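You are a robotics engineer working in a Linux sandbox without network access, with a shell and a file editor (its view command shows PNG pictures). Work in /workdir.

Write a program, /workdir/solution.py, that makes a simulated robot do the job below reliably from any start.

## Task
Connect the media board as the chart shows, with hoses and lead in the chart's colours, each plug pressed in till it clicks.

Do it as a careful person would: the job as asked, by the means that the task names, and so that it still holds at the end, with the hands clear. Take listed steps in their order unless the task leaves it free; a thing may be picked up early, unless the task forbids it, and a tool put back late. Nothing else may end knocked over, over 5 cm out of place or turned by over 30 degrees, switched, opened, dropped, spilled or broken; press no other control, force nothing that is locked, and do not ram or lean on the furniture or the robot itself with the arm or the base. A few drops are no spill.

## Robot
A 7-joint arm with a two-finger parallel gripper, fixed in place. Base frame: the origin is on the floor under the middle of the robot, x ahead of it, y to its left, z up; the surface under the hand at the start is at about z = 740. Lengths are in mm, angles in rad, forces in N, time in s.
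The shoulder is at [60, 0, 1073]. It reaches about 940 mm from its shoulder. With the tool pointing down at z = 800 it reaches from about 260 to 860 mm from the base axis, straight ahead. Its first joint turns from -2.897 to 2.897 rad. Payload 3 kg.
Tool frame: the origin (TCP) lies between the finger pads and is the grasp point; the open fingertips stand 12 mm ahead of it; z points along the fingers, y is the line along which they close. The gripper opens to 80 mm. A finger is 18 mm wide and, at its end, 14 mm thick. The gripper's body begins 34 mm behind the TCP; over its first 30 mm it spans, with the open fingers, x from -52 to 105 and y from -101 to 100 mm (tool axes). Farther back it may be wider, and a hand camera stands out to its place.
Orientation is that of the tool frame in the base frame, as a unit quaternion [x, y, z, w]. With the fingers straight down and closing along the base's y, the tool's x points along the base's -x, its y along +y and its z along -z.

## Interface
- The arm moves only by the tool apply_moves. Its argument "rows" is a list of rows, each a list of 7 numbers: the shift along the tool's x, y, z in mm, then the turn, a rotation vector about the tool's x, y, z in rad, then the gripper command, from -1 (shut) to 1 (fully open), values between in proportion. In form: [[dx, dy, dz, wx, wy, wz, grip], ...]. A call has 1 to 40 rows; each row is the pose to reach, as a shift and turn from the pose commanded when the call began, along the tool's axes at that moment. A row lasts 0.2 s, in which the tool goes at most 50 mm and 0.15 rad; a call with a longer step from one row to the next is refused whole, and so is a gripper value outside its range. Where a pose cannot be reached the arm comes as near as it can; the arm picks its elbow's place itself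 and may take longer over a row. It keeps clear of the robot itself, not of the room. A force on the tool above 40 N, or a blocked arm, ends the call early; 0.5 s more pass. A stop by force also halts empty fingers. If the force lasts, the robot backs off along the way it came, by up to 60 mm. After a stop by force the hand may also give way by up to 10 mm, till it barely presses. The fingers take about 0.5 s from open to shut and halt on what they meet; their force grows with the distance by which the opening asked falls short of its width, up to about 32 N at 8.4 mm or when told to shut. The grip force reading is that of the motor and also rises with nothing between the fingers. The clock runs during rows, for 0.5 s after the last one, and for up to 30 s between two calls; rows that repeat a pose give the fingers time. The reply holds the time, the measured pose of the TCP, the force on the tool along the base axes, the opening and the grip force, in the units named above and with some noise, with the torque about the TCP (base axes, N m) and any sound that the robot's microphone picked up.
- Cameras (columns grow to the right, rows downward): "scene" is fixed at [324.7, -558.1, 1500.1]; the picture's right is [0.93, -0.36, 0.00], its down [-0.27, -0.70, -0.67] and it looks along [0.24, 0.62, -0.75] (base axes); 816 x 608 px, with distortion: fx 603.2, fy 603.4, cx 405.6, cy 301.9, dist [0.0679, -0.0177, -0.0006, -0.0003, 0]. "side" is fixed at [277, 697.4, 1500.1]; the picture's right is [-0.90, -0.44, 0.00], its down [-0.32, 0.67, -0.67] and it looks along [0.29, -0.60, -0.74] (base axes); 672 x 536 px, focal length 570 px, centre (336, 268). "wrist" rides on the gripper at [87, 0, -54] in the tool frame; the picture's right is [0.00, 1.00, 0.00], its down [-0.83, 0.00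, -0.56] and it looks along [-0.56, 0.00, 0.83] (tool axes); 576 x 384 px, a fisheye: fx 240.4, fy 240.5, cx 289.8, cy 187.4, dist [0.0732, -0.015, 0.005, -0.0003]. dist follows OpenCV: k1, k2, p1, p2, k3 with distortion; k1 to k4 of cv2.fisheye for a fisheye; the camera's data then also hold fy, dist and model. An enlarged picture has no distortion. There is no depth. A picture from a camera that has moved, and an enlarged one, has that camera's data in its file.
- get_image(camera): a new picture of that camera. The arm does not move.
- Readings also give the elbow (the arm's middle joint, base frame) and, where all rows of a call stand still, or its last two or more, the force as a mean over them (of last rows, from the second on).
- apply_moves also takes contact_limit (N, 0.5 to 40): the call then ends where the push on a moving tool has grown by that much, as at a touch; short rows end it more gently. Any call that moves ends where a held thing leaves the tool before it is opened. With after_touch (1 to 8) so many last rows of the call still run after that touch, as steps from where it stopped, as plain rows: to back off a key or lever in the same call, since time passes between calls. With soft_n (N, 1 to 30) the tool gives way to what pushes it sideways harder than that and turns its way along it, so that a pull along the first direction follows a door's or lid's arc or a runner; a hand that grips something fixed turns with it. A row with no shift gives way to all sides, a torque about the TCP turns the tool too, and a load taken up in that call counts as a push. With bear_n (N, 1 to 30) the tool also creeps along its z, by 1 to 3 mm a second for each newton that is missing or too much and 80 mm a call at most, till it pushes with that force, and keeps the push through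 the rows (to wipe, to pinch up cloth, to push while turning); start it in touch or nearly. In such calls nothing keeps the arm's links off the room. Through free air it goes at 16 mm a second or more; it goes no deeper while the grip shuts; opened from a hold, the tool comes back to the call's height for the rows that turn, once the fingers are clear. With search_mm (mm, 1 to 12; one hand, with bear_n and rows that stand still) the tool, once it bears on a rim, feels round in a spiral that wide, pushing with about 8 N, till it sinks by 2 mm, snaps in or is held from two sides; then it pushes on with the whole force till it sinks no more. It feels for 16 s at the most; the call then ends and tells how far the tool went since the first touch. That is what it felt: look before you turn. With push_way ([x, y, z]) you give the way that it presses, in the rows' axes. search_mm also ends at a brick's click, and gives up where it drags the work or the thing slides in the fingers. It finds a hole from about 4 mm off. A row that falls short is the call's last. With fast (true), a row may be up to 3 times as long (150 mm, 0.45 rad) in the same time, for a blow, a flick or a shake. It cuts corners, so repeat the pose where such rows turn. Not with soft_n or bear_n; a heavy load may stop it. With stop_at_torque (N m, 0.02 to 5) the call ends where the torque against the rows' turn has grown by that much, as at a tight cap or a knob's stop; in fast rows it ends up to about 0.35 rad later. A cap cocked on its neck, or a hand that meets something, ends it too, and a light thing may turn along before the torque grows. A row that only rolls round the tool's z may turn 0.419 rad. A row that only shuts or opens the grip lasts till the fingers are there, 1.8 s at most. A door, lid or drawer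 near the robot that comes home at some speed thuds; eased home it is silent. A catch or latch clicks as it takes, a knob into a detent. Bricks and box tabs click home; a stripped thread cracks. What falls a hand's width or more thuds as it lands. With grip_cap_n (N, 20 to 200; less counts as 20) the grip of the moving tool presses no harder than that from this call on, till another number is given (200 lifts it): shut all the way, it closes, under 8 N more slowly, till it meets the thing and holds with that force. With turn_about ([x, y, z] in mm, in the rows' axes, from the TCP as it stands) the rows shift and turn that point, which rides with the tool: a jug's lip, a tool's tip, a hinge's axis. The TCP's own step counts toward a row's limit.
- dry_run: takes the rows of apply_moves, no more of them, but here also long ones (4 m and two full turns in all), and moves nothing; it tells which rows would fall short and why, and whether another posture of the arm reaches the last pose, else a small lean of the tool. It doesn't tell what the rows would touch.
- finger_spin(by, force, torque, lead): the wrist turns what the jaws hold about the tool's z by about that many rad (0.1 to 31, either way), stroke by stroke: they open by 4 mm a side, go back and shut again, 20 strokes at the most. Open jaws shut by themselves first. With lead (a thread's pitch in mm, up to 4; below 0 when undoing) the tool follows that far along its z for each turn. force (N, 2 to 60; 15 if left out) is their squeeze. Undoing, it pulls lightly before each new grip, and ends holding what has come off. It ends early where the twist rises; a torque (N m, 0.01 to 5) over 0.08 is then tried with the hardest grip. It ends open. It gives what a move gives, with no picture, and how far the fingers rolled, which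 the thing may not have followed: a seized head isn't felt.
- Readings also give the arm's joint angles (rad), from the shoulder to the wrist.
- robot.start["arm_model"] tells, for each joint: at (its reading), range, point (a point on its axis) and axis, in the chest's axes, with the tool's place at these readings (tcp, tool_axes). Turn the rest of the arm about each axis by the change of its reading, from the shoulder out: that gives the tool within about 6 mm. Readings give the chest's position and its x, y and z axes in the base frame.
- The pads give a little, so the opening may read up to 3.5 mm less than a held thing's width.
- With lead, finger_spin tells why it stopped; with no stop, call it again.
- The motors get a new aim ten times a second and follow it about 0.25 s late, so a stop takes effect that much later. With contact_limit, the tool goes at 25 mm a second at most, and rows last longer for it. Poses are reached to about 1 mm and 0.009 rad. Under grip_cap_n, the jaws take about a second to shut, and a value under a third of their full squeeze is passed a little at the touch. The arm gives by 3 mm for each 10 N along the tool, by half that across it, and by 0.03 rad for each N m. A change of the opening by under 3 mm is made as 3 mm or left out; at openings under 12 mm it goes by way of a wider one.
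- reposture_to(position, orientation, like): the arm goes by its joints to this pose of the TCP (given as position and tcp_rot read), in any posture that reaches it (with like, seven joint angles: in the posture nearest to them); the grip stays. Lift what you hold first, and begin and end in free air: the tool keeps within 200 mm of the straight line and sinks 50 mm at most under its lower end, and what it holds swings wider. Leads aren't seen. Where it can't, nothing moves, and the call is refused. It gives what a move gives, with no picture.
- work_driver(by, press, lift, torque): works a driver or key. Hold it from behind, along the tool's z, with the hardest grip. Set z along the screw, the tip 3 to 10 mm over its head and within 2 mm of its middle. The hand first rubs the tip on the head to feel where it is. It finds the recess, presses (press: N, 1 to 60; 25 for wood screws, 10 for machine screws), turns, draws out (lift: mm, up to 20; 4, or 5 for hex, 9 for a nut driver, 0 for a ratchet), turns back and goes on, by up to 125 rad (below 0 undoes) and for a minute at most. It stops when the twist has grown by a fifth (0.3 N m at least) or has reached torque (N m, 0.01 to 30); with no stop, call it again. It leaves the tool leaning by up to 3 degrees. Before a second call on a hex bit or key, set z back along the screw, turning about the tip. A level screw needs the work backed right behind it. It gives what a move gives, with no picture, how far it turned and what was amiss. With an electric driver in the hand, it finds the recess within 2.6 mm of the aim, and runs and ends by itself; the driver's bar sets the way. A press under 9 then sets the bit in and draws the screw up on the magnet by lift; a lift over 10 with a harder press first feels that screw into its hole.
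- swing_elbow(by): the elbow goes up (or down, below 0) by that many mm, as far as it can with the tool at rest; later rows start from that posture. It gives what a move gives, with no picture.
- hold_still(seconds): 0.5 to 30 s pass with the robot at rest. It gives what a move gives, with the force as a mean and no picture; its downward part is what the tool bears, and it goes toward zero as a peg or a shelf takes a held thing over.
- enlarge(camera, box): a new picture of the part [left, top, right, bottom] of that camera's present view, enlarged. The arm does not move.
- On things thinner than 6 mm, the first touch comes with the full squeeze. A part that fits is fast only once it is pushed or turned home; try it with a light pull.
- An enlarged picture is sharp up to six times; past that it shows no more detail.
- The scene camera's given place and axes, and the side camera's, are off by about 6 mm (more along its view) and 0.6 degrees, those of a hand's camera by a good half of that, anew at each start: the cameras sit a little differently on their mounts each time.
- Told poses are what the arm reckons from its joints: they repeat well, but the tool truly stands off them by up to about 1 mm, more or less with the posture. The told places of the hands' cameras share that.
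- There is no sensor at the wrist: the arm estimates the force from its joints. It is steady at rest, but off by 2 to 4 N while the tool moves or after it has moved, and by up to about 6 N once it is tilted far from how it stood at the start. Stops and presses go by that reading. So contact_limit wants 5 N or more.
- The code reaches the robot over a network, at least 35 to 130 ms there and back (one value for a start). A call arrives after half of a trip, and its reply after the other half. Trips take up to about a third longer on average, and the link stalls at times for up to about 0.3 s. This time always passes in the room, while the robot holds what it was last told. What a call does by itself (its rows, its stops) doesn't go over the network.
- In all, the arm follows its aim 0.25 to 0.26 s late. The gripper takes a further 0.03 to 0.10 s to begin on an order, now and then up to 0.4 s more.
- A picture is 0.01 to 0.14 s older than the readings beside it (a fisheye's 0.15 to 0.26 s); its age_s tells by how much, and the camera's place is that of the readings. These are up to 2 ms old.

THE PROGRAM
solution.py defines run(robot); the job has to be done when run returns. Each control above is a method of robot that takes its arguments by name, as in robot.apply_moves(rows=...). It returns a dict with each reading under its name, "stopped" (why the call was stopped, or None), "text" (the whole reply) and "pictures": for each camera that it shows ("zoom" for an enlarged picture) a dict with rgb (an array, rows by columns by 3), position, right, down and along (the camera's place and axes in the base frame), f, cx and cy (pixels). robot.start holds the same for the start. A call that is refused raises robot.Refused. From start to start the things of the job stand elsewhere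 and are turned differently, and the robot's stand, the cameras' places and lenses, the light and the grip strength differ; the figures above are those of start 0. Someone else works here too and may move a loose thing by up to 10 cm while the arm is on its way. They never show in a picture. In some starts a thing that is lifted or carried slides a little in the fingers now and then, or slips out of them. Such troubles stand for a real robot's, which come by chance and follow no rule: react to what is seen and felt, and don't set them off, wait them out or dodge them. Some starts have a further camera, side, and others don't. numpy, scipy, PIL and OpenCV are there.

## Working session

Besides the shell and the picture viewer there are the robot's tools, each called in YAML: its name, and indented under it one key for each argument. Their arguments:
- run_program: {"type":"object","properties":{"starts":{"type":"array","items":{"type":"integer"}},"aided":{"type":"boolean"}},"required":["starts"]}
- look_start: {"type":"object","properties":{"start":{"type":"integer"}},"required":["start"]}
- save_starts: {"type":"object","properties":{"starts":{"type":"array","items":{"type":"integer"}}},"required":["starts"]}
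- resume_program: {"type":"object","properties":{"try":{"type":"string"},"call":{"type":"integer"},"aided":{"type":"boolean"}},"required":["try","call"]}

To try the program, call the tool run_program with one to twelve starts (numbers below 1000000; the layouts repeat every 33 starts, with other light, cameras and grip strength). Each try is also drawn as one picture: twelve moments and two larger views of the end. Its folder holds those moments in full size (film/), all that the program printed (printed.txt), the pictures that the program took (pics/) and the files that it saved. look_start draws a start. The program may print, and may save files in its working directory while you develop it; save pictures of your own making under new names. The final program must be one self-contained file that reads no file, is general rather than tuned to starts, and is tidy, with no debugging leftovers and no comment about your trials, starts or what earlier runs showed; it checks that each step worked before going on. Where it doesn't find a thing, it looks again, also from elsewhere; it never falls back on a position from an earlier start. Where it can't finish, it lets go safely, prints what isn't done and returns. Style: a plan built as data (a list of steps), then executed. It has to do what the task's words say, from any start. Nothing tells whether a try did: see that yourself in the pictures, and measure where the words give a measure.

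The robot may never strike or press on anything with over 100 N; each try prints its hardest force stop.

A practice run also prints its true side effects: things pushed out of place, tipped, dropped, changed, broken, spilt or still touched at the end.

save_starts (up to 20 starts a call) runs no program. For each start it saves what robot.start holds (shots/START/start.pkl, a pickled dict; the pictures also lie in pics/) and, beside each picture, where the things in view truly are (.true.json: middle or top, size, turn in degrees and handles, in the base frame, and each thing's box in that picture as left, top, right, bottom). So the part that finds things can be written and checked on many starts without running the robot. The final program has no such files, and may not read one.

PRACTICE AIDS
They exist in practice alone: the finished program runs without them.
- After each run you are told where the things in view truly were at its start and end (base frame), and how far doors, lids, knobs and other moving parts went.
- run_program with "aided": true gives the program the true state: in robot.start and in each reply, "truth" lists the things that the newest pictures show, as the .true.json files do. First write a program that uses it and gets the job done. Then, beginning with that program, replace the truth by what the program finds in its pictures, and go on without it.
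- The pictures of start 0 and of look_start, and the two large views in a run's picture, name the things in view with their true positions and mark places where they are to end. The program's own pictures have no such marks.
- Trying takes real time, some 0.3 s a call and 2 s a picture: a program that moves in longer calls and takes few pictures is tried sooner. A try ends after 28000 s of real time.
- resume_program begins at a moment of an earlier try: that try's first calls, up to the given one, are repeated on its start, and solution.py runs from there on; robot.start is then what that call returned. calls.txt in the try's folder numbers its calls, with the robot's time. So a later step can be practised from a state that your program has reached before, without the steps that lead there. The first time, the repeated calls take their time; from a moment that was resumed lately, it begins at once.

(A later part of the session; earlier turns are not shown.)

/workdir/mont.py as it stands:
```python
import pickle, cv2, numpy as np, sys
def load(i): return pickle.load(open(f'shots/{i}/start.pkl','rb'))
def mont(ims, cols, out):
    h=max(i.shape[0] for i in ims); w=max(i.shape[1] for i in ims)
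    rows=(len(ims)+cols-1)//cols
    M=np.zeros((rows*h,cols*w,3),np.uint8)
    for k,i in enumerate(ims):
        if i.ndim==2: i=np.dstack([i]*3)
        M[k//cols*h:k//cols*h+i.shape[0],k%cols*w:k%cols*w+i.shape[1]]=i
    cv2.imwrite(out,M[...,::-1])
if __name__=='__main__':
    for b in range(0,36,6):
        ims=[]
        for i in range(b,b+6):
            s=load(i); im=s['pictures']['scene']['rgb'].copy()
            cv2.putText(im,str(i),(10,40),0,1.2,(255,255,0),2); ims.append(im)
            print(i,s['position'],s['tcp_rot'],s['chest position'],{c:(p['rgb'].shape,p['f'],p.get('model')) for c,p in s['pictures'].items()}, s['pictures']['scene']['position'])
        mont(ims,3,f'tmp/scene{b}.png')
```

View /workdir/runs/050_start155320/film.png

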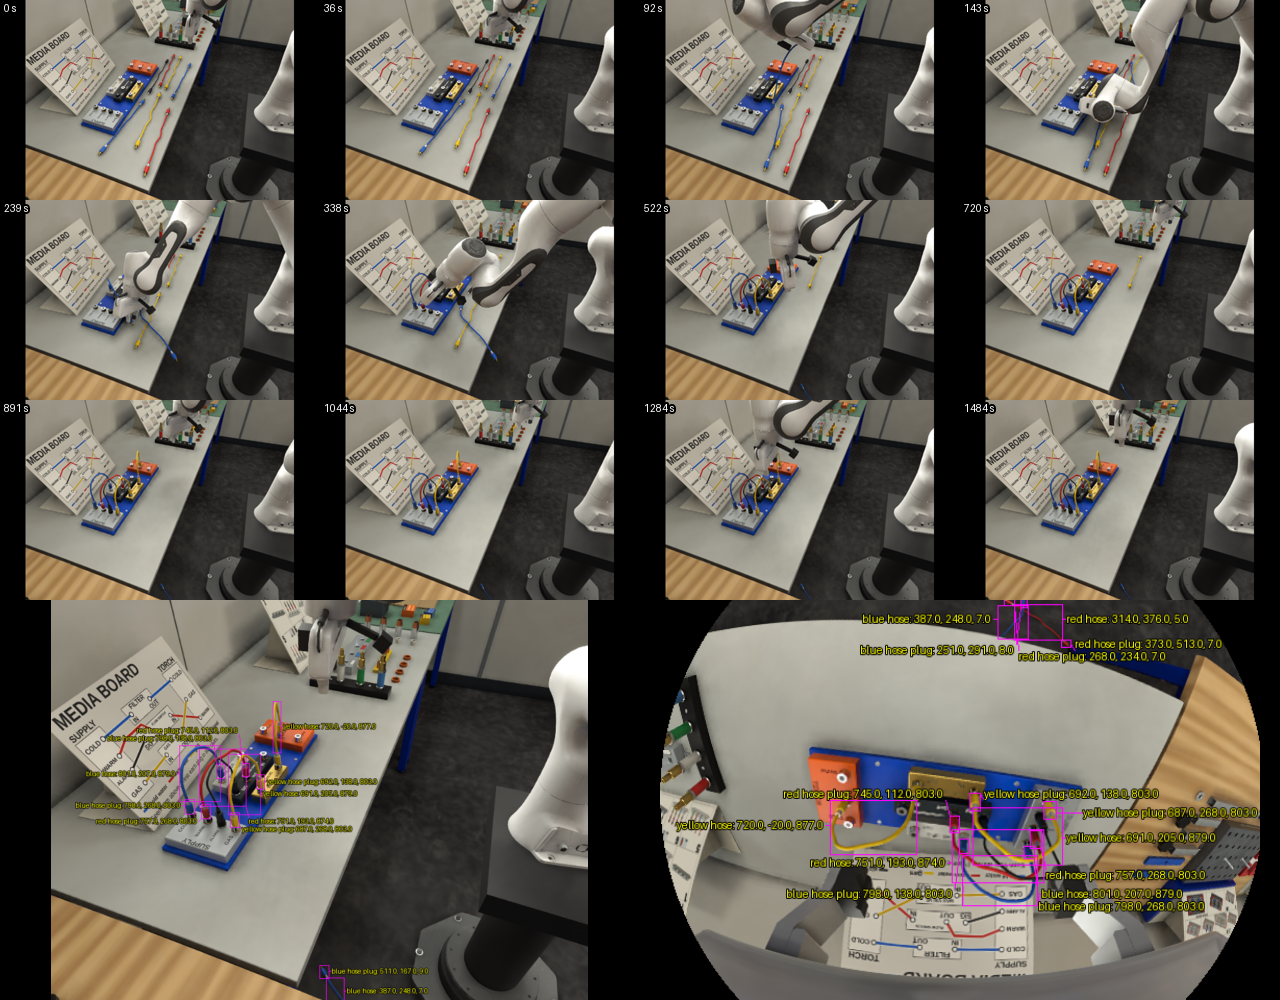

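```bash
cd /workdir && head -130 runs/050_start155320/calls.txt | cut -c1-150; ls runs/050_start155320/pics | head -70 | tr '\n' ' '; cat dev.py; cat m.py
```

```text
1 2.3 s apply_moves
2 2.4 s get_image
3 2.5 s dry_run
4 5.5 s apply_moves
5 5.6 s enlarge
6 6.0 s dry_run
7 9.0 s apply_moves
8 9.1 s enlarge
9 9.7 s dry_run
10 12.3 s apply_moves
11 12.3 s enlarge
12 12.8 s dry_run
13 16.8 s apply_moves
14 16.9 s enlarge
15 17.3 s dry_run
16 19.9 s apply_moves
17 20.0 s enlarge
18 20.6 s dry_run
19 23.0 s apply_moves
20 23.0 s enlarge
21 27.0 s apply_moves
22 27.1 s enlarge
23 29.1 s apply_moves
24 29.2 s enlarge
25 31.7 s apply_moves
26 31.8 s enlarge
27 33.8 s apply_moves
28 34.0 s enlarge
29 36.5 s apply_moves
30 36.6 s enlarge
31 38.6 s apply_moves
32 40.5 s reposture_to
33 40.5 s enlarge
34 45.0 s apply_moves
35 45.1 s enlarge
36 47.1 s apply_moves
37 47.1 s enlarge
38 47.7 s dry_run
39 52.5 s apply_moves
40 52.5 s enlarge
41 53.8 s apply_moves
42 55.2 s apply_moves
43 56.4 s apply_moves
44 57.3 s apply_moves
45 59.5 s apply_moves
46 60.3 s apply_moves
47 61.8 s apply_moves
48 62.9 s apply_moves
49 64.2 s apply_moves
50 65.3 s apply_moves
51 69.8 s apply_moves
52 69.9 s enlarge
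53 71.9 s apply_moves
54 72.0 s enlarge
55 74.1 s apply_moves
56 74.2 s enlarge
57 76.2 s apply_moves
58 76.3 s enlarge
59 77.2 s dry_run
60 81.2 s apply_moves
61 81.3 s enlarge
62 82.4 s apply_moves
63 83.8 s apply_moves
64 84.9 s apply_moves
65 85.9 s apply_moves
66 92.5 s apply_moves
67 101.1 s apply_moves
68 103.1 s apply_moves
69 103.2 s enlarge
70 112.0 s apply_moves
71 119.4 s apply_moves
72 120.8 s apply_moves
73 122.0 s apply_moves
74 123.3 s apply_moves
75 124.3 s apply_moves
76 129.1 s apply_moves
77 129.2 s enlarge
78 131.2 s apply_moves
79 131.3 s enlarge
80 133.8 s apply_moves
81 133.9 s enlarge
82 135.9 s apply_moves
83 136.0 s enlarge
84 136.8 s dry_run
85 140.6 s apply_moves
86 140.7 s enlarge
87 141.8 s apply_moves
88 143.2 s apply_moves
89 144.6 s apply_moves
90 145.6 s apply_moves
91 154.1 s apply_moves
92 158.7 s apply_moves
93 158.8 s enlarge
94 167.7 s apply_moves
95 171.8 s apply_moves
96 173.3 s apply_moves
97 174.4 s apply_moves
98 175.7 s apply_moves
99 176.7 s apply_moves
100 180.1 s apply_moves
101 180.2 s enlarge
102 182.2 s apply_moves
103 182.3 s enlarge
104 184.7 s apply_moves
105 184.8 s enlarge
106 186.8 s apply_moves
107 186.8 s enlarge
108 189.3 s apply_moves
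109 189.3 s enlarge
110 191.3 s apply_moves
111 191.4 s enlarge
112 192.1 s dry_run
113 195.5 s apply_moves
114 195.6 s enlarge
115 196.7 s apply_moves
116 198.1 s apply_moves
117 199.3 s apply_moves
118 200.3 s apply_moves
119 206.8 s apply_moves
120 215.4 s apply_moves
121 217.4 s apply_moves
122 217.5 s enlarge
123 217.8 s dry_run
124 218.6 s apply_moves
125 219.4 s apply_moves
126 221.0 s apply_moves
127 222.8 s apply_moves
128 223.9 s apply_moves
129 225.0 s apply_moves
130 225.8 s apply_moves
000_scene.json 000_scene.png 000_side.json 000_side.png 000_wrist.json 000_wrist.png 002_wrist.json 002_wrist.png 006_zoom.json 006_zoom.png 009_zoom.json 009_zoom.png 013_zoom.json 013_zoom.png 016_zoom.json 016_zoom.png 020_zoom.json 020_zoom.png 024_zoom.json 024_zoom.png 026_zoom.json 026_zoom.png 029_zoom.json 029_zoom.png 031_zoom.json 031_zoom.png 033_zoom.json 033_zoom.png 036_zoom.json 036_zoom.png 039_zoom.json 039_zoom.png 042_zoom.json 042_zoom.png 044_zoom.json 044_zoom.png 048_zoom.json 048_zoom.png 062_zoom.json 062_zoom.png 065_zoom.json 065_zoom.png 067_zoom.json 067_zoom.png 069_zoom.json 069_zoom.png 073_zoom.json 073_zoom.png 084_zoom.json 084_zoom.png 095_zoom.json 095_zoom.png 097_zoom.json 097_zoom.png 099_zoom.json 099_zoom.png 1000_zoom.json 1000_zoom.png 1002_zoom.json 1002_zoom.png 1004_zoom.json 1004_zoom.png 1006_zoom.json 1006_zoom.png 1010_zoom.json 1010_zoom.png 1012_zoom.json 1012_zoom.png 1014_zoom.json 1014_zoom.png 

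# ---- development hooks
import pickle as _pk, time as _tm
np.set_printoptions(suppress=True,precision=1,linewidth=200)
_N=[0]; _T0=_tm.time()
def _save(v,**kw):
    _pk.dump(dict(lens=v.lens,at=v.pose.at,axes=v.pose.axes,**kw),open('v%03d.pkl'%_N[0],'wb')); v.n=_N[0]; _N[0]+=1; return v
_look=Arm.look; _over=Arm.overview; _read=Arm.read
Arm.look=lambda s,t,r:_save(_look(s,t,r),target=t,radius=r,tcp=s.pose.at,R=s.pose.axes,time=s.time)
Arm.overview=lambda s:_save(_over(s),tcp=s.pose.at,R=s.pose.axes,time=s.time)
def _rd(s,r): s.time=r['time']; s.reply=r; return _read(s,r)
Arm.read=_rd
def u8(a): return np.ascontiguousarray((np.clip(a,0,1)*255).astype(np.uint8))
def crop(v,p,r=42,size=220,lead=False,txt=''):
    ray=unit(p.at-v.pose.at); a=unit(np.cross(v.pose.axes[:,1],ray)); b=np.cross(ray,a); g=np.linspace(-r,r,size)
    im=u8(v.sample(p.at+g[None,:,None]*a+g[:,None,None]*b))
    s=unit(np.cross(p.axis,ray)); m=np.cross(p.axis,s); t,c,h=LEAD_RADII if lead else HOSE_RADII
    def px(X):
        d=X-v.pose.at; d=d/(d@ray)[:,None]*norm(p.at-v.pose.at); return ((np.c_[d@a,d@b]+r)/(2*r)*(size-1)*16).astype(np.int32)
    for t0,t1,R in [(-36,COLLAR_END,h),(COLLAR_END,-BODY_HALF,c),(-BODY_HALF,BODY_HALF,BODY_RADIUS),(BODY_HALF,TIP_END,t)]:
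        for sg in (-1,1): cv2.polylines(im,[px(np.array([p.at+k*p.axis+sg*R*s for k in (t0,t1)]))],False,(0,255,0),1,cv2.LINE_AA,4)
    an=np.linspace(0,6.283,20)[:,None]
    for k,R in [(-BODY_HALF,BODY_RADIUS),(BODY_HALF,BODY_RADIUS),(TIP_END,t-1.6)]: cv2.polylines(im,[px(p.at+k*p.axis+R*(np.cos(an)*s+np.sin(an)*m))],False,(0,255,0),1,cv2.LINE_AA,4)
    cv2.putText(im,txt or '%.2f v%d'%(p.fit,getattr(v,'n',-1)),(2,12),0,.45,(255,0,255),1); return im

_CR=[]
def _extra(r): return [l for l in r['text'].split(chr(10)) if not l.startswith(('time','posit','tcp_rot','contact_f','wrist_t','finger_g','grip_f','joint','elbow','chest','mean f'))]
def _reaches(s,*g):
    s.dry=s.robot.dry_run(rows=s.rows(g))['text']; ok='every row is in reach' in s.dry
    if not ok: _log('      dry',len(g),s.dry[:200])
    return ok
Arm.reaches=_reaches
Arm.note=lambda s,k,v:_log('      %s %.2f'%(k,v))
BIAS=0; HEAR=0; PEEK=-1; FILM=-1
def _sheet():
    n=(len(_CR)+8)//9*9; ims=_CR+[_CR[0]*0]*(n-len(_CR)); cv2.imwrite('crops.png',np.vstack([np.hstack(ims[i:i+9]) for i in range(0,n,9)])[...,::-1])
def _side(job,at,r):
    v=View(job.robot.start['pictures']['side']); c=v.project(at); h=r*v.lens['f']/norm(at-v.pose.at); H,W=v.rgb.shape[:2]
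    return job.robot.enlarge(camera='side',box=[int(max(0,c[0]-h)),int(max(0,c[1]-h*.75)),int(min(W,c[0]+h)),int(min(H,c[1]+h*.75))])['pictures']['zoom']['rgb']
def _log(*a): print(*a,file=open('log.txt','a'))
SIDE=True; _TR=[0]; MAXTR=4
def _note(job,kind,*a):
    arm=job.arm; B=job.board; t='%5.1f'%arm.time
    if kind=='board':
        _pk.dump((B.frame.at,B.frame.axes,(arm.mount.at,arm.mount.axes)),open('board.pkl','wb')); _log(t,'board',B.frame.at,arm.mount.at)
    elif kind=='plugs':
        V,P,st=a; _log(t,' plugs',st.colour,[v.n for v in V],' | '.join('%.2f %s %d %d'%(p.fit,B.frame.inner(p.at),azimuth(p.axis),np.degrees(np.arcsin(p.axis[2]))) for p in P[:4]))
        if P: _CR.append(crop(V[-1],P[0],size=200,lead=st.colour=='black')); _sheet()
        if len(B.seated)==PEEK: raise RuntimeError('peek')
    elif kind=='held':
        v,s,h,st=a; n=np.cross(h.axis,[0,1,0]); d=s.tip-h.tip
        _log(t,' held v%d fit %.2f tip along %.1f n %.1f y %.1f pitch %.1f gap %.1f'%(v.n,s.fit,d@h.axis,d@n,d[1],np.degrees(s.axis@n),arm.gap),arm.joints); _CR.append(crop(v,s,r=30,size=200,lead=st.colour=='black')); _sheet()
    elif kind=='down': _log(t,' down err',arm.pose.at-a[0].at,arm.force,_extra(arm.reply),arm.joints)
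    elif kind=='lower':
        if arm.reply['stopped']: _log(t,' NOTE lower err',arm.pose.at-a[0].at,arm.force,arm.reply['wrist_torque'])
    elif kind=='carry':
        part=DROPS.pop(len(B.seated),None)
        if FILM==len(B.seated) and len(a[0])>8:
            way=a[0]; arm.move(*way[:-8],step=30); ims=[]
            for p in way[-8:]:
                arm.move(p,step=30); ims.append(_side(job,B.frame.outer([-120,110,120]),260))
            cv2.imwrite('film8.png',np.vstack([np.hstack([cv2.resize(i,(480,360)) for i in ims[k:k+4]]) for k in (0,4)])[...,::-1]); del way[:-1]
        if part:
            way=a[0]; k=max(1,int(part*len(way))); arm.move(*way[:k],step=30); arm.move(arm.aim,gap=30,rest=2,pressing=True); arm.move(arm.aim,gap=0,pressing=True); _log(t,'NOTE test drop',k,len(way),B.frame.inner(arm.pose.at)); raise Trouble('test')
    elif kind=='bias':
        if BIAS: b=BIAS*toward(len(B.seated)*137.5+45); a[0].at=a[0].at+a[1]@(b-job.drift); _log(t,' bias',b)
    elif kind in ('press','feel'): _log(t,' '+kind,*a[1],arm.pose.at-a[0].at,np.degrees(rotvec(a[0].axes.T@arm.pose.axes)),arm.force,arm.gap,_extra(a[2]))
    elif kind=='done':
        _log(t,'DONE',a[0].socket,'wall %d'%(_tm.time()-_T0),'call',_CALLS[0]); _pk.dump(_plain({k:v for k,v in vars(B).items() if k not in ('solid',)}),open('state%02d.pkl'%len(B.seated),'wb'))
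        _pk.dump(_plain(job.ways_out),open('ways%02d.pkl'%len(B.seated),'wb'))
        if SIDE and 'side' in job.robot.start['pictures']:
            v=View(job.robot.start['pictures']['side']); c=v.project(B.frame.outer([-60,SOCKETS[a[0].socket][1]*.8,70])); h=260*v.lens['f']/norm(B.frame.at-v.pose.at); H,W=v.rgb.shape[:2]
            p=job.robot.enlarge(camera='side',box=[int(max(0,c[0]-h)),int(max(0,c[1]-h*.75)),int(min(W,c[0]+h)),int(min(H,c[1]+h*.75))])['pictures']['zoom']; cv2.imwrite('s%02d.png'%len(B.seated),p['rgb'][...,::-1])
    else:
        _log(t,kind,*a)
        if kind=='TROUBLE':
            _TR[0]+=1; cv2.imwrite('t%02d.png'%_TR[0],job.robot.get_image(camera='side' if 'side' in job.robot.start['pictures'] else 'scene')['pictures'].popitem()[1]['rgb'][...,::-1])
            if _TR[0]>=MAXTR: raise RuntimeError('enough')
Job.note=_note


def _plain(o):
    if isinstance(o,Pose): return ('Pose',o.at,o.axes)
    if isinstance(o,Plug): return ('Plug',o.at,o.axis,o.fit)
    if isinstance(o,dict): return {k:_plain(v) for k,v in o.items()}
    if isinstance(o,list): return [_plain(v) for v in o]
    return o
def _rich(o):
    if isinstance(o,tuple) and o and isinstance(o[0],str) and o[0] in ('Pose','Plug'): return {'Pose':Pose,'Plug':Plug}[o[0]](*o[1:])
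    if isinstance(o,dict): return {k:_rich(v) for k,v in o.items()}
    if isinstance(o,list): return [_rich(v) for v in o]
    return o
_CALLS=[0]
class _Proxy:
    def __init__(s,r): s.r=r; s.start=dict(r.start); s.Refused=r.Refused
    def __getattr__(s,n):
        def f(**k):
            o=getattr(s.r,n)(**k); _CALLS[0]+=1
            if o.get('stopped') or 'thud' in o['text'] or 'pop' in o['text'] or (HEAR and 'heard' in o['text']) or 'out of reach' in o['text']: _log('   !!',o.get('time'),n,o.get('stopped'),_extra(o))
            return o
        return f
def _restore(job):
    run,k=RESUME[:2]; a=job.arm; st=job.robot.st
    a.eye=Pose(np.array(st['position'],float),Rotation.from_quat(st['tcp_rot']).as_matrix()).inverse()@a.wrist.told
    at,R,(ma,mR)=_pk.load(open('/workdir/runs/%s/board.pkl'%run,'rb'))
    job.board=Board(Pose(at,R)); a.mount=Pose(ma,mR); a.grip=a.gap/40-1
    import os
    f='/workdir/runs/%s/ways%02d.pkl'%(run,k)
    if os.path.exists(f): job.ways_out=_rich(_pk.load(open(f,'rb')))
    if k: vars(job.board).update(_rich(_pk.load(open('/workdir/runs/%s/state%02d.pkl'%(run,k),'rb'))))
_run=run; RESUME=None; UPTO=14; DROPS={}; NDROPS=0; LOSE={}
def run(robot):
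    import traceback
    robot=_Proxy(robot); del PLAN[UPTO:]
    if LOSE:
        _ch=Job.choose
        def ch(s,st,choosy):
            if LOSE.get(st.socket): LOSE[st.socket]-=1; _TR[0]-=1; raise Trouble('test')
            return _ch(s,st,choosy)
        Job.choose=ch
    if NDROPS:
        R=np.random.default_rng(int(robot.start['pictures']['scene']['rgb'].sum()))
        DROPS.update({int(k):round(R.uniform(.15,.95),2) for k in R.choice(UPTO,NDROPS,replace=False)}); _log('NOTE drops',DROPS)
    try:
        if RESUME:
            st=robot.__dict__['st']=_pk.load(open('/workdir/runs/%s/start.pkl'%RESUME[0],'rb')); robot.start['pictures']=st['pictures']; robot.start['arm_model']=st['arm_model']; _pk.dump(st,open('start.pkl','wb'))
            Job.find_board=_restore; _CALLS[0]=RESUME[2]
        else: _pk.dump(robot.start,open('start.pkl','wb'))
        _run(robot)
    except Exception: _log(traceback.format_exc()[-700:])
import sys, cv2
from mont import mont
# m.py out cols scale files...
out,cols,sc=sys.argv[1],int(sys.argv[2]),float(sys.argv[3])
ims=[]
for f in sys.argv[4:]:
    im=cv2.imread(f)[...,::-1]
    if sc>10: s=sc/max(im.shape[:2])
    else: s=sc
    im=cv2.resize(im,None,fx=s,fy=s,interpolation=cv2.INTER_AREA if s<1 else cv2.INTER_CUBIC)
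    cv2.putText(im,f.split('/')[-1][:-4],(4,14),0,0.5,(0,255,0),1); ims.append(im)
mont(ims,cols,out)
```

```bash
cd /workdir && ./b.sh UPTO=2 MAXTR=8 SIDE=False HEAR=1; cat fl.py; grep -n "TIP_LENGTH\|BODY_HALF =\|RADII =\|TIP_END =" src/50_plugs.py | head; python3 fl.py 049_start114 | cut -c1-190 | head -60
```

```text
import sys,re
for run in sys.argv[1:]:
    print('==',run); acc=''
    for l in open(f'/workdir/runs/{run}/log.txt'):
        l=l.rstrip()
        m=re.search(r' (feel|press) (.*?) \[(.*?)\] \[.*?\] \[(.*?)\]',l)
        if m: acc+=' %s(%s)z%s%s'%(m[1][0],m[2],m[3].split()[2],'!' if 'snap' in l else ''); continue
        if l.startswith('      leeway'): acc+=' L'+l.split()[1]; continue
        if acc: print('     ',acc[:260]); acc=''
        if re.search(r'plugs \w+ \[\d+, \d+, \d+\]| check | costs \[\]|^  *File|^$',l): continue
        if ' plugs ' in l: l=' | '.join(x for i,x in enumerate(l.split(' | ')) if i==0 or float(x[:4])>.5)
        print(re.sub(r'(?<=\S)  +',' ',l)[:170])
6:COLLAR_END, BODY_HALF, TIP_END = -22.0, 11.82, 24.92
7:TIP_LENGTH = TIP_END - BODY_HALF
10:HOSE_RADII, LEAD_RADII = (3.94, 4.48, 3.0), (2.97, 4.4, 2.2)  # of the tip, the collar and the line itself
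== 049_start114
 22.0 board [796.2 140. 740.2] [-1.2 0.4 -2.1]
 27.9 plugs blue [7, 8] 0.69 [-146.3 352.1 5.7] 94 0
       L0.35
 32.8 near 0.68 37 -86 54
 36.5 down err [-0.5 -0.7 -0.4] [-0.6 -0.5 2.8] [] [0.6 1. 0. 1.4 1. 0.6 1.3]
 53.9 held v10 fit 0.55 tip along -0.1 n -0.7 y 0.8 pitch -1.0 gap 13.7 [-0.5 1.2 0.8 1.4 -0.5 0.3 -0.7]
       L0.43
 53.9 seat 53 [ -8.4 -11. ] [6.9 5.7] inf [0. 0.]
       f(0 0)z-2.2 f(righted 7.1)z-2. p(18 0 0)z-6.3
 63.9 held v11 fit 0.56 tip along -0.2 n 2.7 y -0.0 pitch 4.5 gap 13.7 [-0.5 1.2 0.9 1.4 -0.5 0.3 -0.7]
       L0.44
 63.9 seat 53 [-6. -7.9] [7.1 5.6] inf [0. 0.]
       f(0 0)z-1.9 f(2 0)z0.1 f(2 60)z-2.6 f(righted 5.1)z-2.8 p(18 0 0)z-6.5
 78.4 held v12 fit 0.56 tip along -0.4 n 2.5 y 0.2 pitch 6.2 gap 13.7 [-0.5 1.2 0.9 1.4 -0.5 0.3 -0.7]
       L0.41
 78.4 seat 53 [-1.2 -1.6] [6.5 4.2] inf [0. 0.]
       f(0 0)z-3.3 f(righted 1.0)z-3.8 p(18 0 0)z-6.3 p(22 0 0)z-7. p(23 -2 0)z-8.8 p(23 2 0)z-9.1 p(24 0 1.5)z-10.9 p(24 0 -1.5)z-12.7!
 92.9 DONE filter in wall 92 call 70
 99.4 plugs blue [13, 14] 0.69 [-96.3 192.5 18.6] 142 -44
       L0.52
102.5 near 0.68 47 -18 54
106.2 down err [-0.1 0. 0.3] [ 0.3 -0.4 3. ] [] [0.4 0.9 0.1 1.8 0.2 0.1 0.6]
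110.0 held v16 fit 0.61 tip along -1.1 n 0.5 y 0.5 pitch 2.1 gap 13.7 [ 0.7 1.2 -0.5 1.2 -0.2 0.4 1. ]
       L0.48
110.0 seat -15 [-9.6 2.6] [6. 3.8] inf [0. 0.]
       f(0 0)z-2.5 f(righted 5.1)z-2.8 p(18 0 0)z-4.6
119.7 held v17 fit 0.61 tip along 0.1 n 0.3 y 0.3 pitch 0.8 gap 13.7 [ 0.8 1.2 -0.5 1.2 -0.2 0.4 1.1]
       L0.49
119.7 seat -15 [-9.6 2.6] [6.2 5.4] inf [0. 0.]
       f(0 0)z-2.7 f(righted 5.1)z-2.3 p(18 0 0)z-5.7
129.0 held v18 fit 0.62 tip along 0.1 n -0.3 y 0.2 pitch 0.3 gap 13.7 [ 0.8 1.2 -0.5 1.2 -0.2 0.4 1.1]
       L0.49
129.0 seat -15 [-9.6 2.6] [6.1 5.8] inf [0. 0.]
       f(0 0)z-2. f(2 0)z0. f(2 60)z0.5 f(2 120)z-2.2 f(righted 5.1)z-2.8 p(18 0 0)z-6.3
146.1 TROUBLE supply cold the plug did not click 13.7
157.9 plugs blue [19, 20] 0.68 [-95.3 192.2 20.2] 138 -47
157.9 costs [70, 70, 76, 76, 87, 87]
       L0.54
161.4 near 0.69 70 -30 54
165.0 down err [-0.9 -0.4 -0.6] [0.8 1.4 2.6] [] [ 0.6 0.9 -0.1 1.7 0. 0.3 1. ]
168.8 held v22 fit 0.58 tip along -1.0 n 0.8 y 1.0 pitch 0.4 gap 14.4 [ 0.7 1.1 -0.5 1.2 -0.3 0.4 1.1]
       L0.51
168.8 seat -15 [-13.4 3.7] [7.2 6.6] inf [0. 0.]
       f(0 0)z-2.3 f(righted 7.1)z-2.4 p(18 0 0)z-6.5 p(22 0 0)z-7. p(23 -2 0)z-8.9 p(23 2 0)z-8.6 p(24 0 1.5)z-9. p(24 0 -1.5)z-9. p(25 -4 0)z-14.4!
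185.2 DONE supply cold wall 180 call 150
206.2 plugs red [29, 30] 0.73 [-235.3 317.4 6.9] 89 0
       L0.42
211.2 near 0.7 37 -90 54
214.8 down err [ 0.1 -0.3 -0. ] [-0.7 0.7 3.8] [] [0.4 0.8 0.4 1.8 1. 0.3 1.2]
232.4 held v32 fit 0.50 tip along -0.3 n -2.9 y 0.5 pitch -5.9 gap 13.7 [-0.7 1.2 1. 1.6 -0.5 0.5 -1. ]
       L0.41
232.4 seat 67 [ -6.9 -16.3] [7.2 9.7] 40.0 [0. 0.]
       f(0 0)z-3.2 f(righted 9.1)z-2.2 p(18 0 0)z-6.3
242.8 held v33 fit 0.53 tip along -0.7 n 4.6 y 0.1 pitch 7.5 gap 13.7 [-0.7 1.3 1. 1.6 -0.5 0.5 -1. ]
       L0.39
242.8 seat 67 [-3.9 -9.2] [7.3 9.8] 41.0 [0. 0.]
       f(0 0)z-2. f(2 0)z0.1 f(2 60)z-1.5 f(2 120)z-3.1 f(righted 5.1)z-3.5 p(18 0 0)z-6.9
259.5 held v34 fit 0.54 tip along -0.0 n 0.7 y 0.2 pitch 2.1 gap 13.7 [-0.7 1.3 1. 1.6 -0.5 0.5 -1. ]
       L0.43
```

run_program:
  starts: [155320]
  aided: false

```text
start 155320: the program ran to its end; ended at 157 s after 115 calls; force stops 0; side effects: none; picture: runs/051_start155320/film.png
truly, at the start (base frame, mm): blue hose middle [506.0, -111.0, 744.0]; blue hose plug middle [509.0, 38.0, 747.0], turned 178.0 degrees; blue hose plug middle [502.0, -261.0, 747.0], turned 177.0 degrees; blue hose middle [652.0, 279.0, 744.0]; blue hose plug middle [668.0, 428.0, 747.0], turned 173.0 degrees; blue hose plug middle [635.0, 131.0, 747.0], turned 172.0 degrees; red hose middle [489.0, 295.0, 744.0]; red hose plug middle [478.0, 444.0, 747.0], turned -174.0 degrees; red hose plug middle [499.0, 146.0, 747.0], turned -175.0 degrees; red hose middle [612.0, -176.0, 744.0]; red hose plug middle [601.0, -27.0, 747.0], turned -174.0 degrees; red hose plug middle [623.0, -325.0, 747.0], turned -175.0 degrees; yellow hose middle [566.0, 206.0, 744.0]; yellow hose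 plug middle [555.0, 356.0, 747.0], turned -175.0 degrees; yellow hose plug middle [577.0, 57.0, 747.0], turned -176.0 degrees; yellow hose middle [571.0, -169.0, 744.0]
truly, at the end (base frame, mm): blue hose middle [798.0, 207.0, 879.0]; blue hose plug middle [798.0, 138.0, 803.0], turned 54.0 degrees; blue hose plug middle [798.0, 268.0, 802.0], turned -151.0 degrees; blue hose middle [584.0, 306.0, 744.0]; blue hose plug middle [555.0, 453.0, 747.0], turned -179.0 degrees; blue hose plug middle [624.0, 163.0, 747.0], turned -170.0 degrees; red hose middle [489.0, 295.0, 744.0]; red hose plug middle [478.0, 444.0, 747.0], turned -174.0 degrees; red hose plug middle [499.0, 146.0, 747.0], turned -175.0 degrees; red hose middle [612.0, -176.0, 744.0]; red hose plug middle [601.0, -27.0, 747.0], turned -174.0 degrees; red hose plug middle [623.0, -325.0, 747.0], turned -175.0 degrees; yellow hose middle [566.0, 206.0, 744.0]; yellow hose plug middle [555.0, 356.0, 747.0], turned -175.0 degrees; yellow hose plug middle [577.0, 57.0, 747.0], turned -176.0 degrees; yellow hose middle [571.0, -169.0, 744.0]
filter in: its plug had to be moved clear first.
All plugs have clicked and are home.
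```

```bash
cd /workdir && python3 fl.py 051_start155320 | cut -c1-170 | head -40; ls runs/050_start155320/pics/*.png | sed 's/.*\///' | sort -n | sed -n 20,40p | tr '\n' ' '; python3 - <<'E'
import glob,re,collections
# slant chosen and pivot for first plugs across dev logs
R=[]
for f in sorted(glob.glob('/workdir/runs/04[0-4]*/log.txt')+glob.glob('/workdir/runs/03[4-9]*/log.txt')):
    sl=None;first=True;cur=[]
    for l in open(f):
        m=re.search(r'near [\d.]+ \d+ -?\d+ (\d+)',l)
        if m: sl=int(m[1]);first=True
        m=re.search(r'held v\d+.*pitch (-?[\d.]+)',l)
        if m and first: cur=(sl,float(m[1]));first=False
        m=re.search(r'DONE (\w+ \w+)',l)
        if m and cur and cur[0]: R.append((m[1],)+cur)
import numpy as np
for s in dict.fromkeys(r[0] for r in R):
    a=np.array([r[1:] for r in R if r[0]==s]); print(s,len(a),dict(collections.Counter(a[:,0].astype(int).tolist())),'pitch pct',np.percentile(a[:,1],[0,5,25,50,75,100]).round(1))
E
```

```text
== 051_start155320
 22.8 board [745.3 91.6 740.1] [ 1.5 -0.4 -0.3]
 28.8 plugs blue [7, 8] 0.67 [-76.7 336.3 6.8] 82 0
 33.5 plugs blue [9, 10] 0.72 [-236.1 -53.9 7.5] 89 2 | 0.67 [-109.4 41.7 6.9] -96 0
 40.1 plugs blue [11, 12] 0.72 [-242.7 -350.1 8.1] -91 1
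       L0.26
 52.1 near 0.67 66 -97 65
 56.0 down err [-0.7 -0.2 -1.4] [-0.6 1.6 0.5] [] [0.4 1. 0.2 1.5 0.5 0.5 1.8]
 59.1 TROUBLE filter in its plug had to be moved clear first 13.8
 71.5 plugs blue [16, 17] 0.68 [-190.4 361.5 6.9] 98 0
 75.8 plugs blue [18, 19] 0.72 [-236.4 -53.9 7.3] 89 2 | 0.69 [-122.3 72.9 8. ] -72 0
       L0.64
 80.8 near 0.7 22 -91 40
 84.6 down err [ 0.1 -1. 0.4] [0.6 2.3 0. ] [] [-0.1 0.6 -0.1 2.3 1.2 1. 0.3]
102.7 held v21 fit 0.58 tip along -0.1 n -1.2 y 1.6 pitch -2.4 gap 14.1 [-0.4 0.9 0.6 1.7 0.4 0.2 -1.4]
       L0.71
102.7 seat 53 [ 0. -0.] [5.3 2.6] inf [0. 0.]
       f(0 0)z-2.5 p(18 0 0)z-8.7
   !! 109.4 apply_moves None ['heard: snap']
       p(22 0 0)z-13.2!
113.4 DONE filter in wall 124 call 79
118.2 plugs blue [22, 23] 0.71 [-109.6 169.3 21.5] 151 -47 | 0.69 [-122.8 73.5 9.7] -70 -3
       L0.76
121.6 near 0.71 18 -5 37
125.4 down err [-0.1 -0.9 -0. ] [0.9 0.4 1.7] [] [-0. 0.7 0.4 2. 0.1 0.4 0.2]
129.6 held v25 fit 0.55 tip along 3.1 n 1.4 y 2.7 pitch -4.4 gap 14.1 [ 0.7 0.9 -0.4 1.6 -0.5 0.3 1.2]
       L0.69
129.6 seat -15 [ 0. -0.] [8.7 5.8] inf [-0.3 -0.1]
       f(0 0)z-4. p(18 0 0)z-9.1
   !! 136.5 apply_moves None ['heard: snap']
       p(22 0 0)z-13.9!
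140.1 DONE supply cold wall 161 call 101
062_zoom.png 065_zoom.png 067_zoom.png 069_zoom.png 073_zoom.png 084_zoom.png 095_zoom.png 097_zoom.png 099_zoom.png 101_zoom.png 105_zoom.png 114_zoom.png 124_zoom.png 126_zoom.png 128_zoom.png 131_zoom.png 133_zoom.png 135_zoom.png 138_zoom.png 148_zoom.png 161_zoom.png filter in 34 {40: 28, 43: 4, 37: 2} pitch pct [-8.7 -4.5 -2.4 -0.6 -0.2  0.4]
supply cold 34 {37: 34} pitch pct [-7.4 -5.7 -4.8 -4.2 -3.1 -0.6]
switch out 34 {40: 33, 51: 1} pitch pct [-6.2 -5.7 -1.4 -0.7 -0.2  0.4]
supply warm 34 {37: 34} pitch pct [-7.5 -6.6 -5.3 -4.7 -3.6 -1.6]
switch sig 34 {51: 4, 40: 11, 43: 7, 57: 3, 46: 6, 37: 3} pitch pct [-6.3 -3.6 -1.6 -1.2 -0.6  4.2]
supply alarm 35 {37: 28, 40: 3, 57: 1, 46: 1, 51: 1, 43: 1} pitch pct [-12.9 -12.2 -10.6  -9.   -5.4  -0.2]
valve in 34 {40: 34} pitch pct [-8.3 -3.  -1.1 -0.5 -0.2  2.4]
supply gas 34 {37: 34} pitch pct [-8.8 -7.1 -5.  -4.6 -3.3 -1.7]
torch cold 37 {40: 33, 43: 3, 37: 1} pitch pct [-6.6 -3.7 -1.1 -0.8 -0.2  0.4]
filter out 31 {37: 31} pitch pct [-11.3 -10.6  -5.6  -4.7  -4.2  -2.2]
switch in 34 {40: 20, 43: 12, 46: 2} pitch pct [-8.6 -4.5 -1.2 -0.6 -0.3  0.6]
torch gas 34 {40: 33, 57: 1} pitch pct [-10.   -6.2  -1.6  -0.8  -0.5   1.2]
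torch warm 34 {37: 34} pitch pct [-14.3 -11.6 -10.   -8.3  -6.8  -4.8]
valve out 34 {37: 34} pitch pct [-13.9  -9.   -5.2  -4.3  -3.6  -2.2]
```

```bash
cd /workdir && P=runs/050_start155320/pics; python3 m.py tmp/a.png 5 330 $P/062_zoom.png $P/067_zoom.png $P/073_zoom.png $P/084_zoom.png $P/095_zoom.png $P/099_zoom.png $P/105_zoom.png $P/114_zoom.png $P/124_zoom.png $P/148_zoom.png; cat src/50_plugs.py | sed -n '/def held/,$p'
```

```text
    def held(self, expected):
        """The plug between the fingers; the one view and the plugs are in the tool frame."""
        view, layers = self.views[0], self.layers[0]
        tip, collar, _ = self.radii
        # Edges clear of the fingers: part, place along and across the axis, place toward the camera (with the end
        # face hidden, and with it showing), outward normal, weight.
        half = np.array([(self.TIP, along, tip, 0, 0, 0, 1, 1) for along in (14, 16, 18, 20, 21)]
                        + [(self.COLLAR, along, collar, 0, 0, 0, 1, 1) for along in (-16, -18, -20)]
                        + [(self.BODY, along, BODY_RADIUS, 0, 0, 0, 1, 0.8) for along in (7, 10)]
                        + [(self.TIP, TIP_END, 0.5, tip - 1.5, 1.5 - tip, 1, 0, 2),
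                           (self.TIP, TIP_END - 0.8, tip - 0.7, 0, 0, 0.55, 0.83, 1),
                           (self.BODY, BODY_HALF, 1.5, 7.4, tip - 0.3, 1, 0, 1.5),
                           (self.BODY, BODY_HALF, 4.7, 5.8, -5.8, 1, 0, 1),
                           (self.BODY, BODY_HALF, 6.2, 4.1, -4.1, 1, 0, 1),
                           (self.BODY, -BODY_HALF, 1.5, 7.4, 4.1, -1, 0, 2),
                           (self.BODY, -BODY_HALF, 5.5, 5.0, -5.0, -1, 0, 1),
                           (self.COLLAR, COLLAR_END, collar - 0.8, 2.5, -2.5, -1, 0, 1)])
        edges = np.vstack([half, half * [1, 1, -1, 1, 1, 1, -1, 1]])
        part, along, _, hidden, showing, out_along, _, weight = edges.T

        def merit(at, axis, slack):
            side = unit(np.cross(axis, view.pose.at - at))
            front = np.cross(side, axis)
            facing = out_along * (np.sum((view.pose.at - at) * axis, 1)[:, None] - along) > 0
            axes = np.stack([axis, side], 1)
            edge = at[:, None] + edges[:, 1:3] @ axes + np.where(facing, showing, hidden)[..., None] * front[:, None]
            out = edges[:, 5:7] @ axes
            sharp = sum(contrast(view.sample(edge - reach * out, layers), view.sample(edge + reach * out, layers), 0.2)
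                        for reach in (slack, slack / 2)) / 2
            core = view.sample(edge - 1.5 * out, layers)[:, np.arange(len(part)), 3 + part.astype(int)]
            return ((sharp * (0.6 + 0.4 * core)) @ weight / weight.sum()
                    - 0.05 * np.maximum(0, np.abs(at[:, 1]) - 1) - 0.5 * np.maximum(0, np.abs(axis[:, 1]) - 0.03)
                    - 0.001 * norm(at - expected.at) - 0.03 * norm(axis - expected.axis))

        places = expected.at + grid(np.arange(-9, 9.1, 0.75), [0], np.arange(-9, 9.1, 0.75)).reshape(-1, 3)
        starts = []
        for pitch in range(-42, 43, 7):
            axis = turn([0, 1, 0], pitch) @ expected.axis
            merits = merit(places, np.tile(axis, (len(places), 1)), 1.0)
            starts.append(Plug(places[merits.argmax()], axis, merits.max()))
        starts = sorted(starts, key=lambda plug: -plug.fit)[:3]
        return max((climb(merit, start, np.geomspace(0.8, 0.16, 16), 0.3) for start in (expected, *starts)),
                   key=lambda plug: plug.fit)

    def volume(self, points):
        """For a 3D array of points: how much each looks like each part, and like the inside of a body."""
        flat = points.reshape(len(points), -1, 3)
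        parts, solid, count = 0.0, 1.0, 1e-3
        for view, layers in zip(self.views, self.layers):
            seen = view.shows(flat)
            if seen.any():
                size = max(1, int(6 * view.lens['f'] / np.median(view.pose.inner(flat[seen])[:, 2])))
                body = cv2.blur(layers[..., 3], (size, size))
                thick = cv2.erode(body, cv2.getStructuringElement(cv2.MORPH_ELLIPSE, (size, size)))
                values = view.sample(flat, np.dstack([layers[..., 3:], thick]))
                parts, count = parts + values[..., :4] * seen[..., None], count + seen
                solid = solid * np.where(seen, 0.1 + 0.9 * values[..., 4], 1.0)
        if np.isscalar(count):
            raise Trouble('the place is in none of the pictures')
        return (parts / count[..., None]).reshape(-1, 4), (solid ** (1 / np.maximum(count, 1)) * (count > 0.5)).ravel()

    def plugs(self, frame, low, high, penalty, most=8):
        """The plugs with their middles in a box of the frame, best first."""
        cell, border = 3.0, 33.0
        points = grid(*(np.arange(a - border, b + border + cell, cell) for a, b in zip(low, high)))
        parts, solid = self.volume(frame.outer(points))
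        strides = np.array([points.shape[1] * points.shape[2], points.shape[2], 1])
        points = points.reshape(-1, 3)
        seeds = np.flatnonzero((solid > 0.6) & np.all((points >= low) & (points <= high), axis=1))
        if not len(seeds):
            return []
        axes = directions(300)
        rough = np.ones((len(seeds), len(axes)), np.float32)
        for part, along in ((self.BODY, -8), (self.BODY, 8), (self.TIP, 20), (self.COLLAR, -18), (self.HOSE, -29)):
            rough *= 0.1 + parts[:, part][seeds[:, None] + np.rint(axes * along / cell).astype(int) @ strides]
        picked = np.flatnonzero(rough > 0.25)
        if not len(picked):
            return []
        seed, way = np.unravel_index(picked[np.argsort(-rough.ravel()[picked])[:20000]], rough.shape)
        at, axis = frame.outer(points[seeds[seed]]), axes[way] @ frame.axes.T
        scores = self.score(at, axis, 2.5) - penalty(at, axis)
        found = []
        while len(found) < most and scores.max() > 0.3:
            best = scores.argmax()
            found.append(self.refine(Plug(at[best], axis[best]), penalty))
            scores[(norm(at - at[best]) < 14) & (axis @ axis[best] > 0)] = 0
        found.sort(key=lambda plug: -plug.fit)
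        return [plug for n, plug in enumerate(found) if all(norm(plug.at - other.at) > 12 for other in found[:n])]
```

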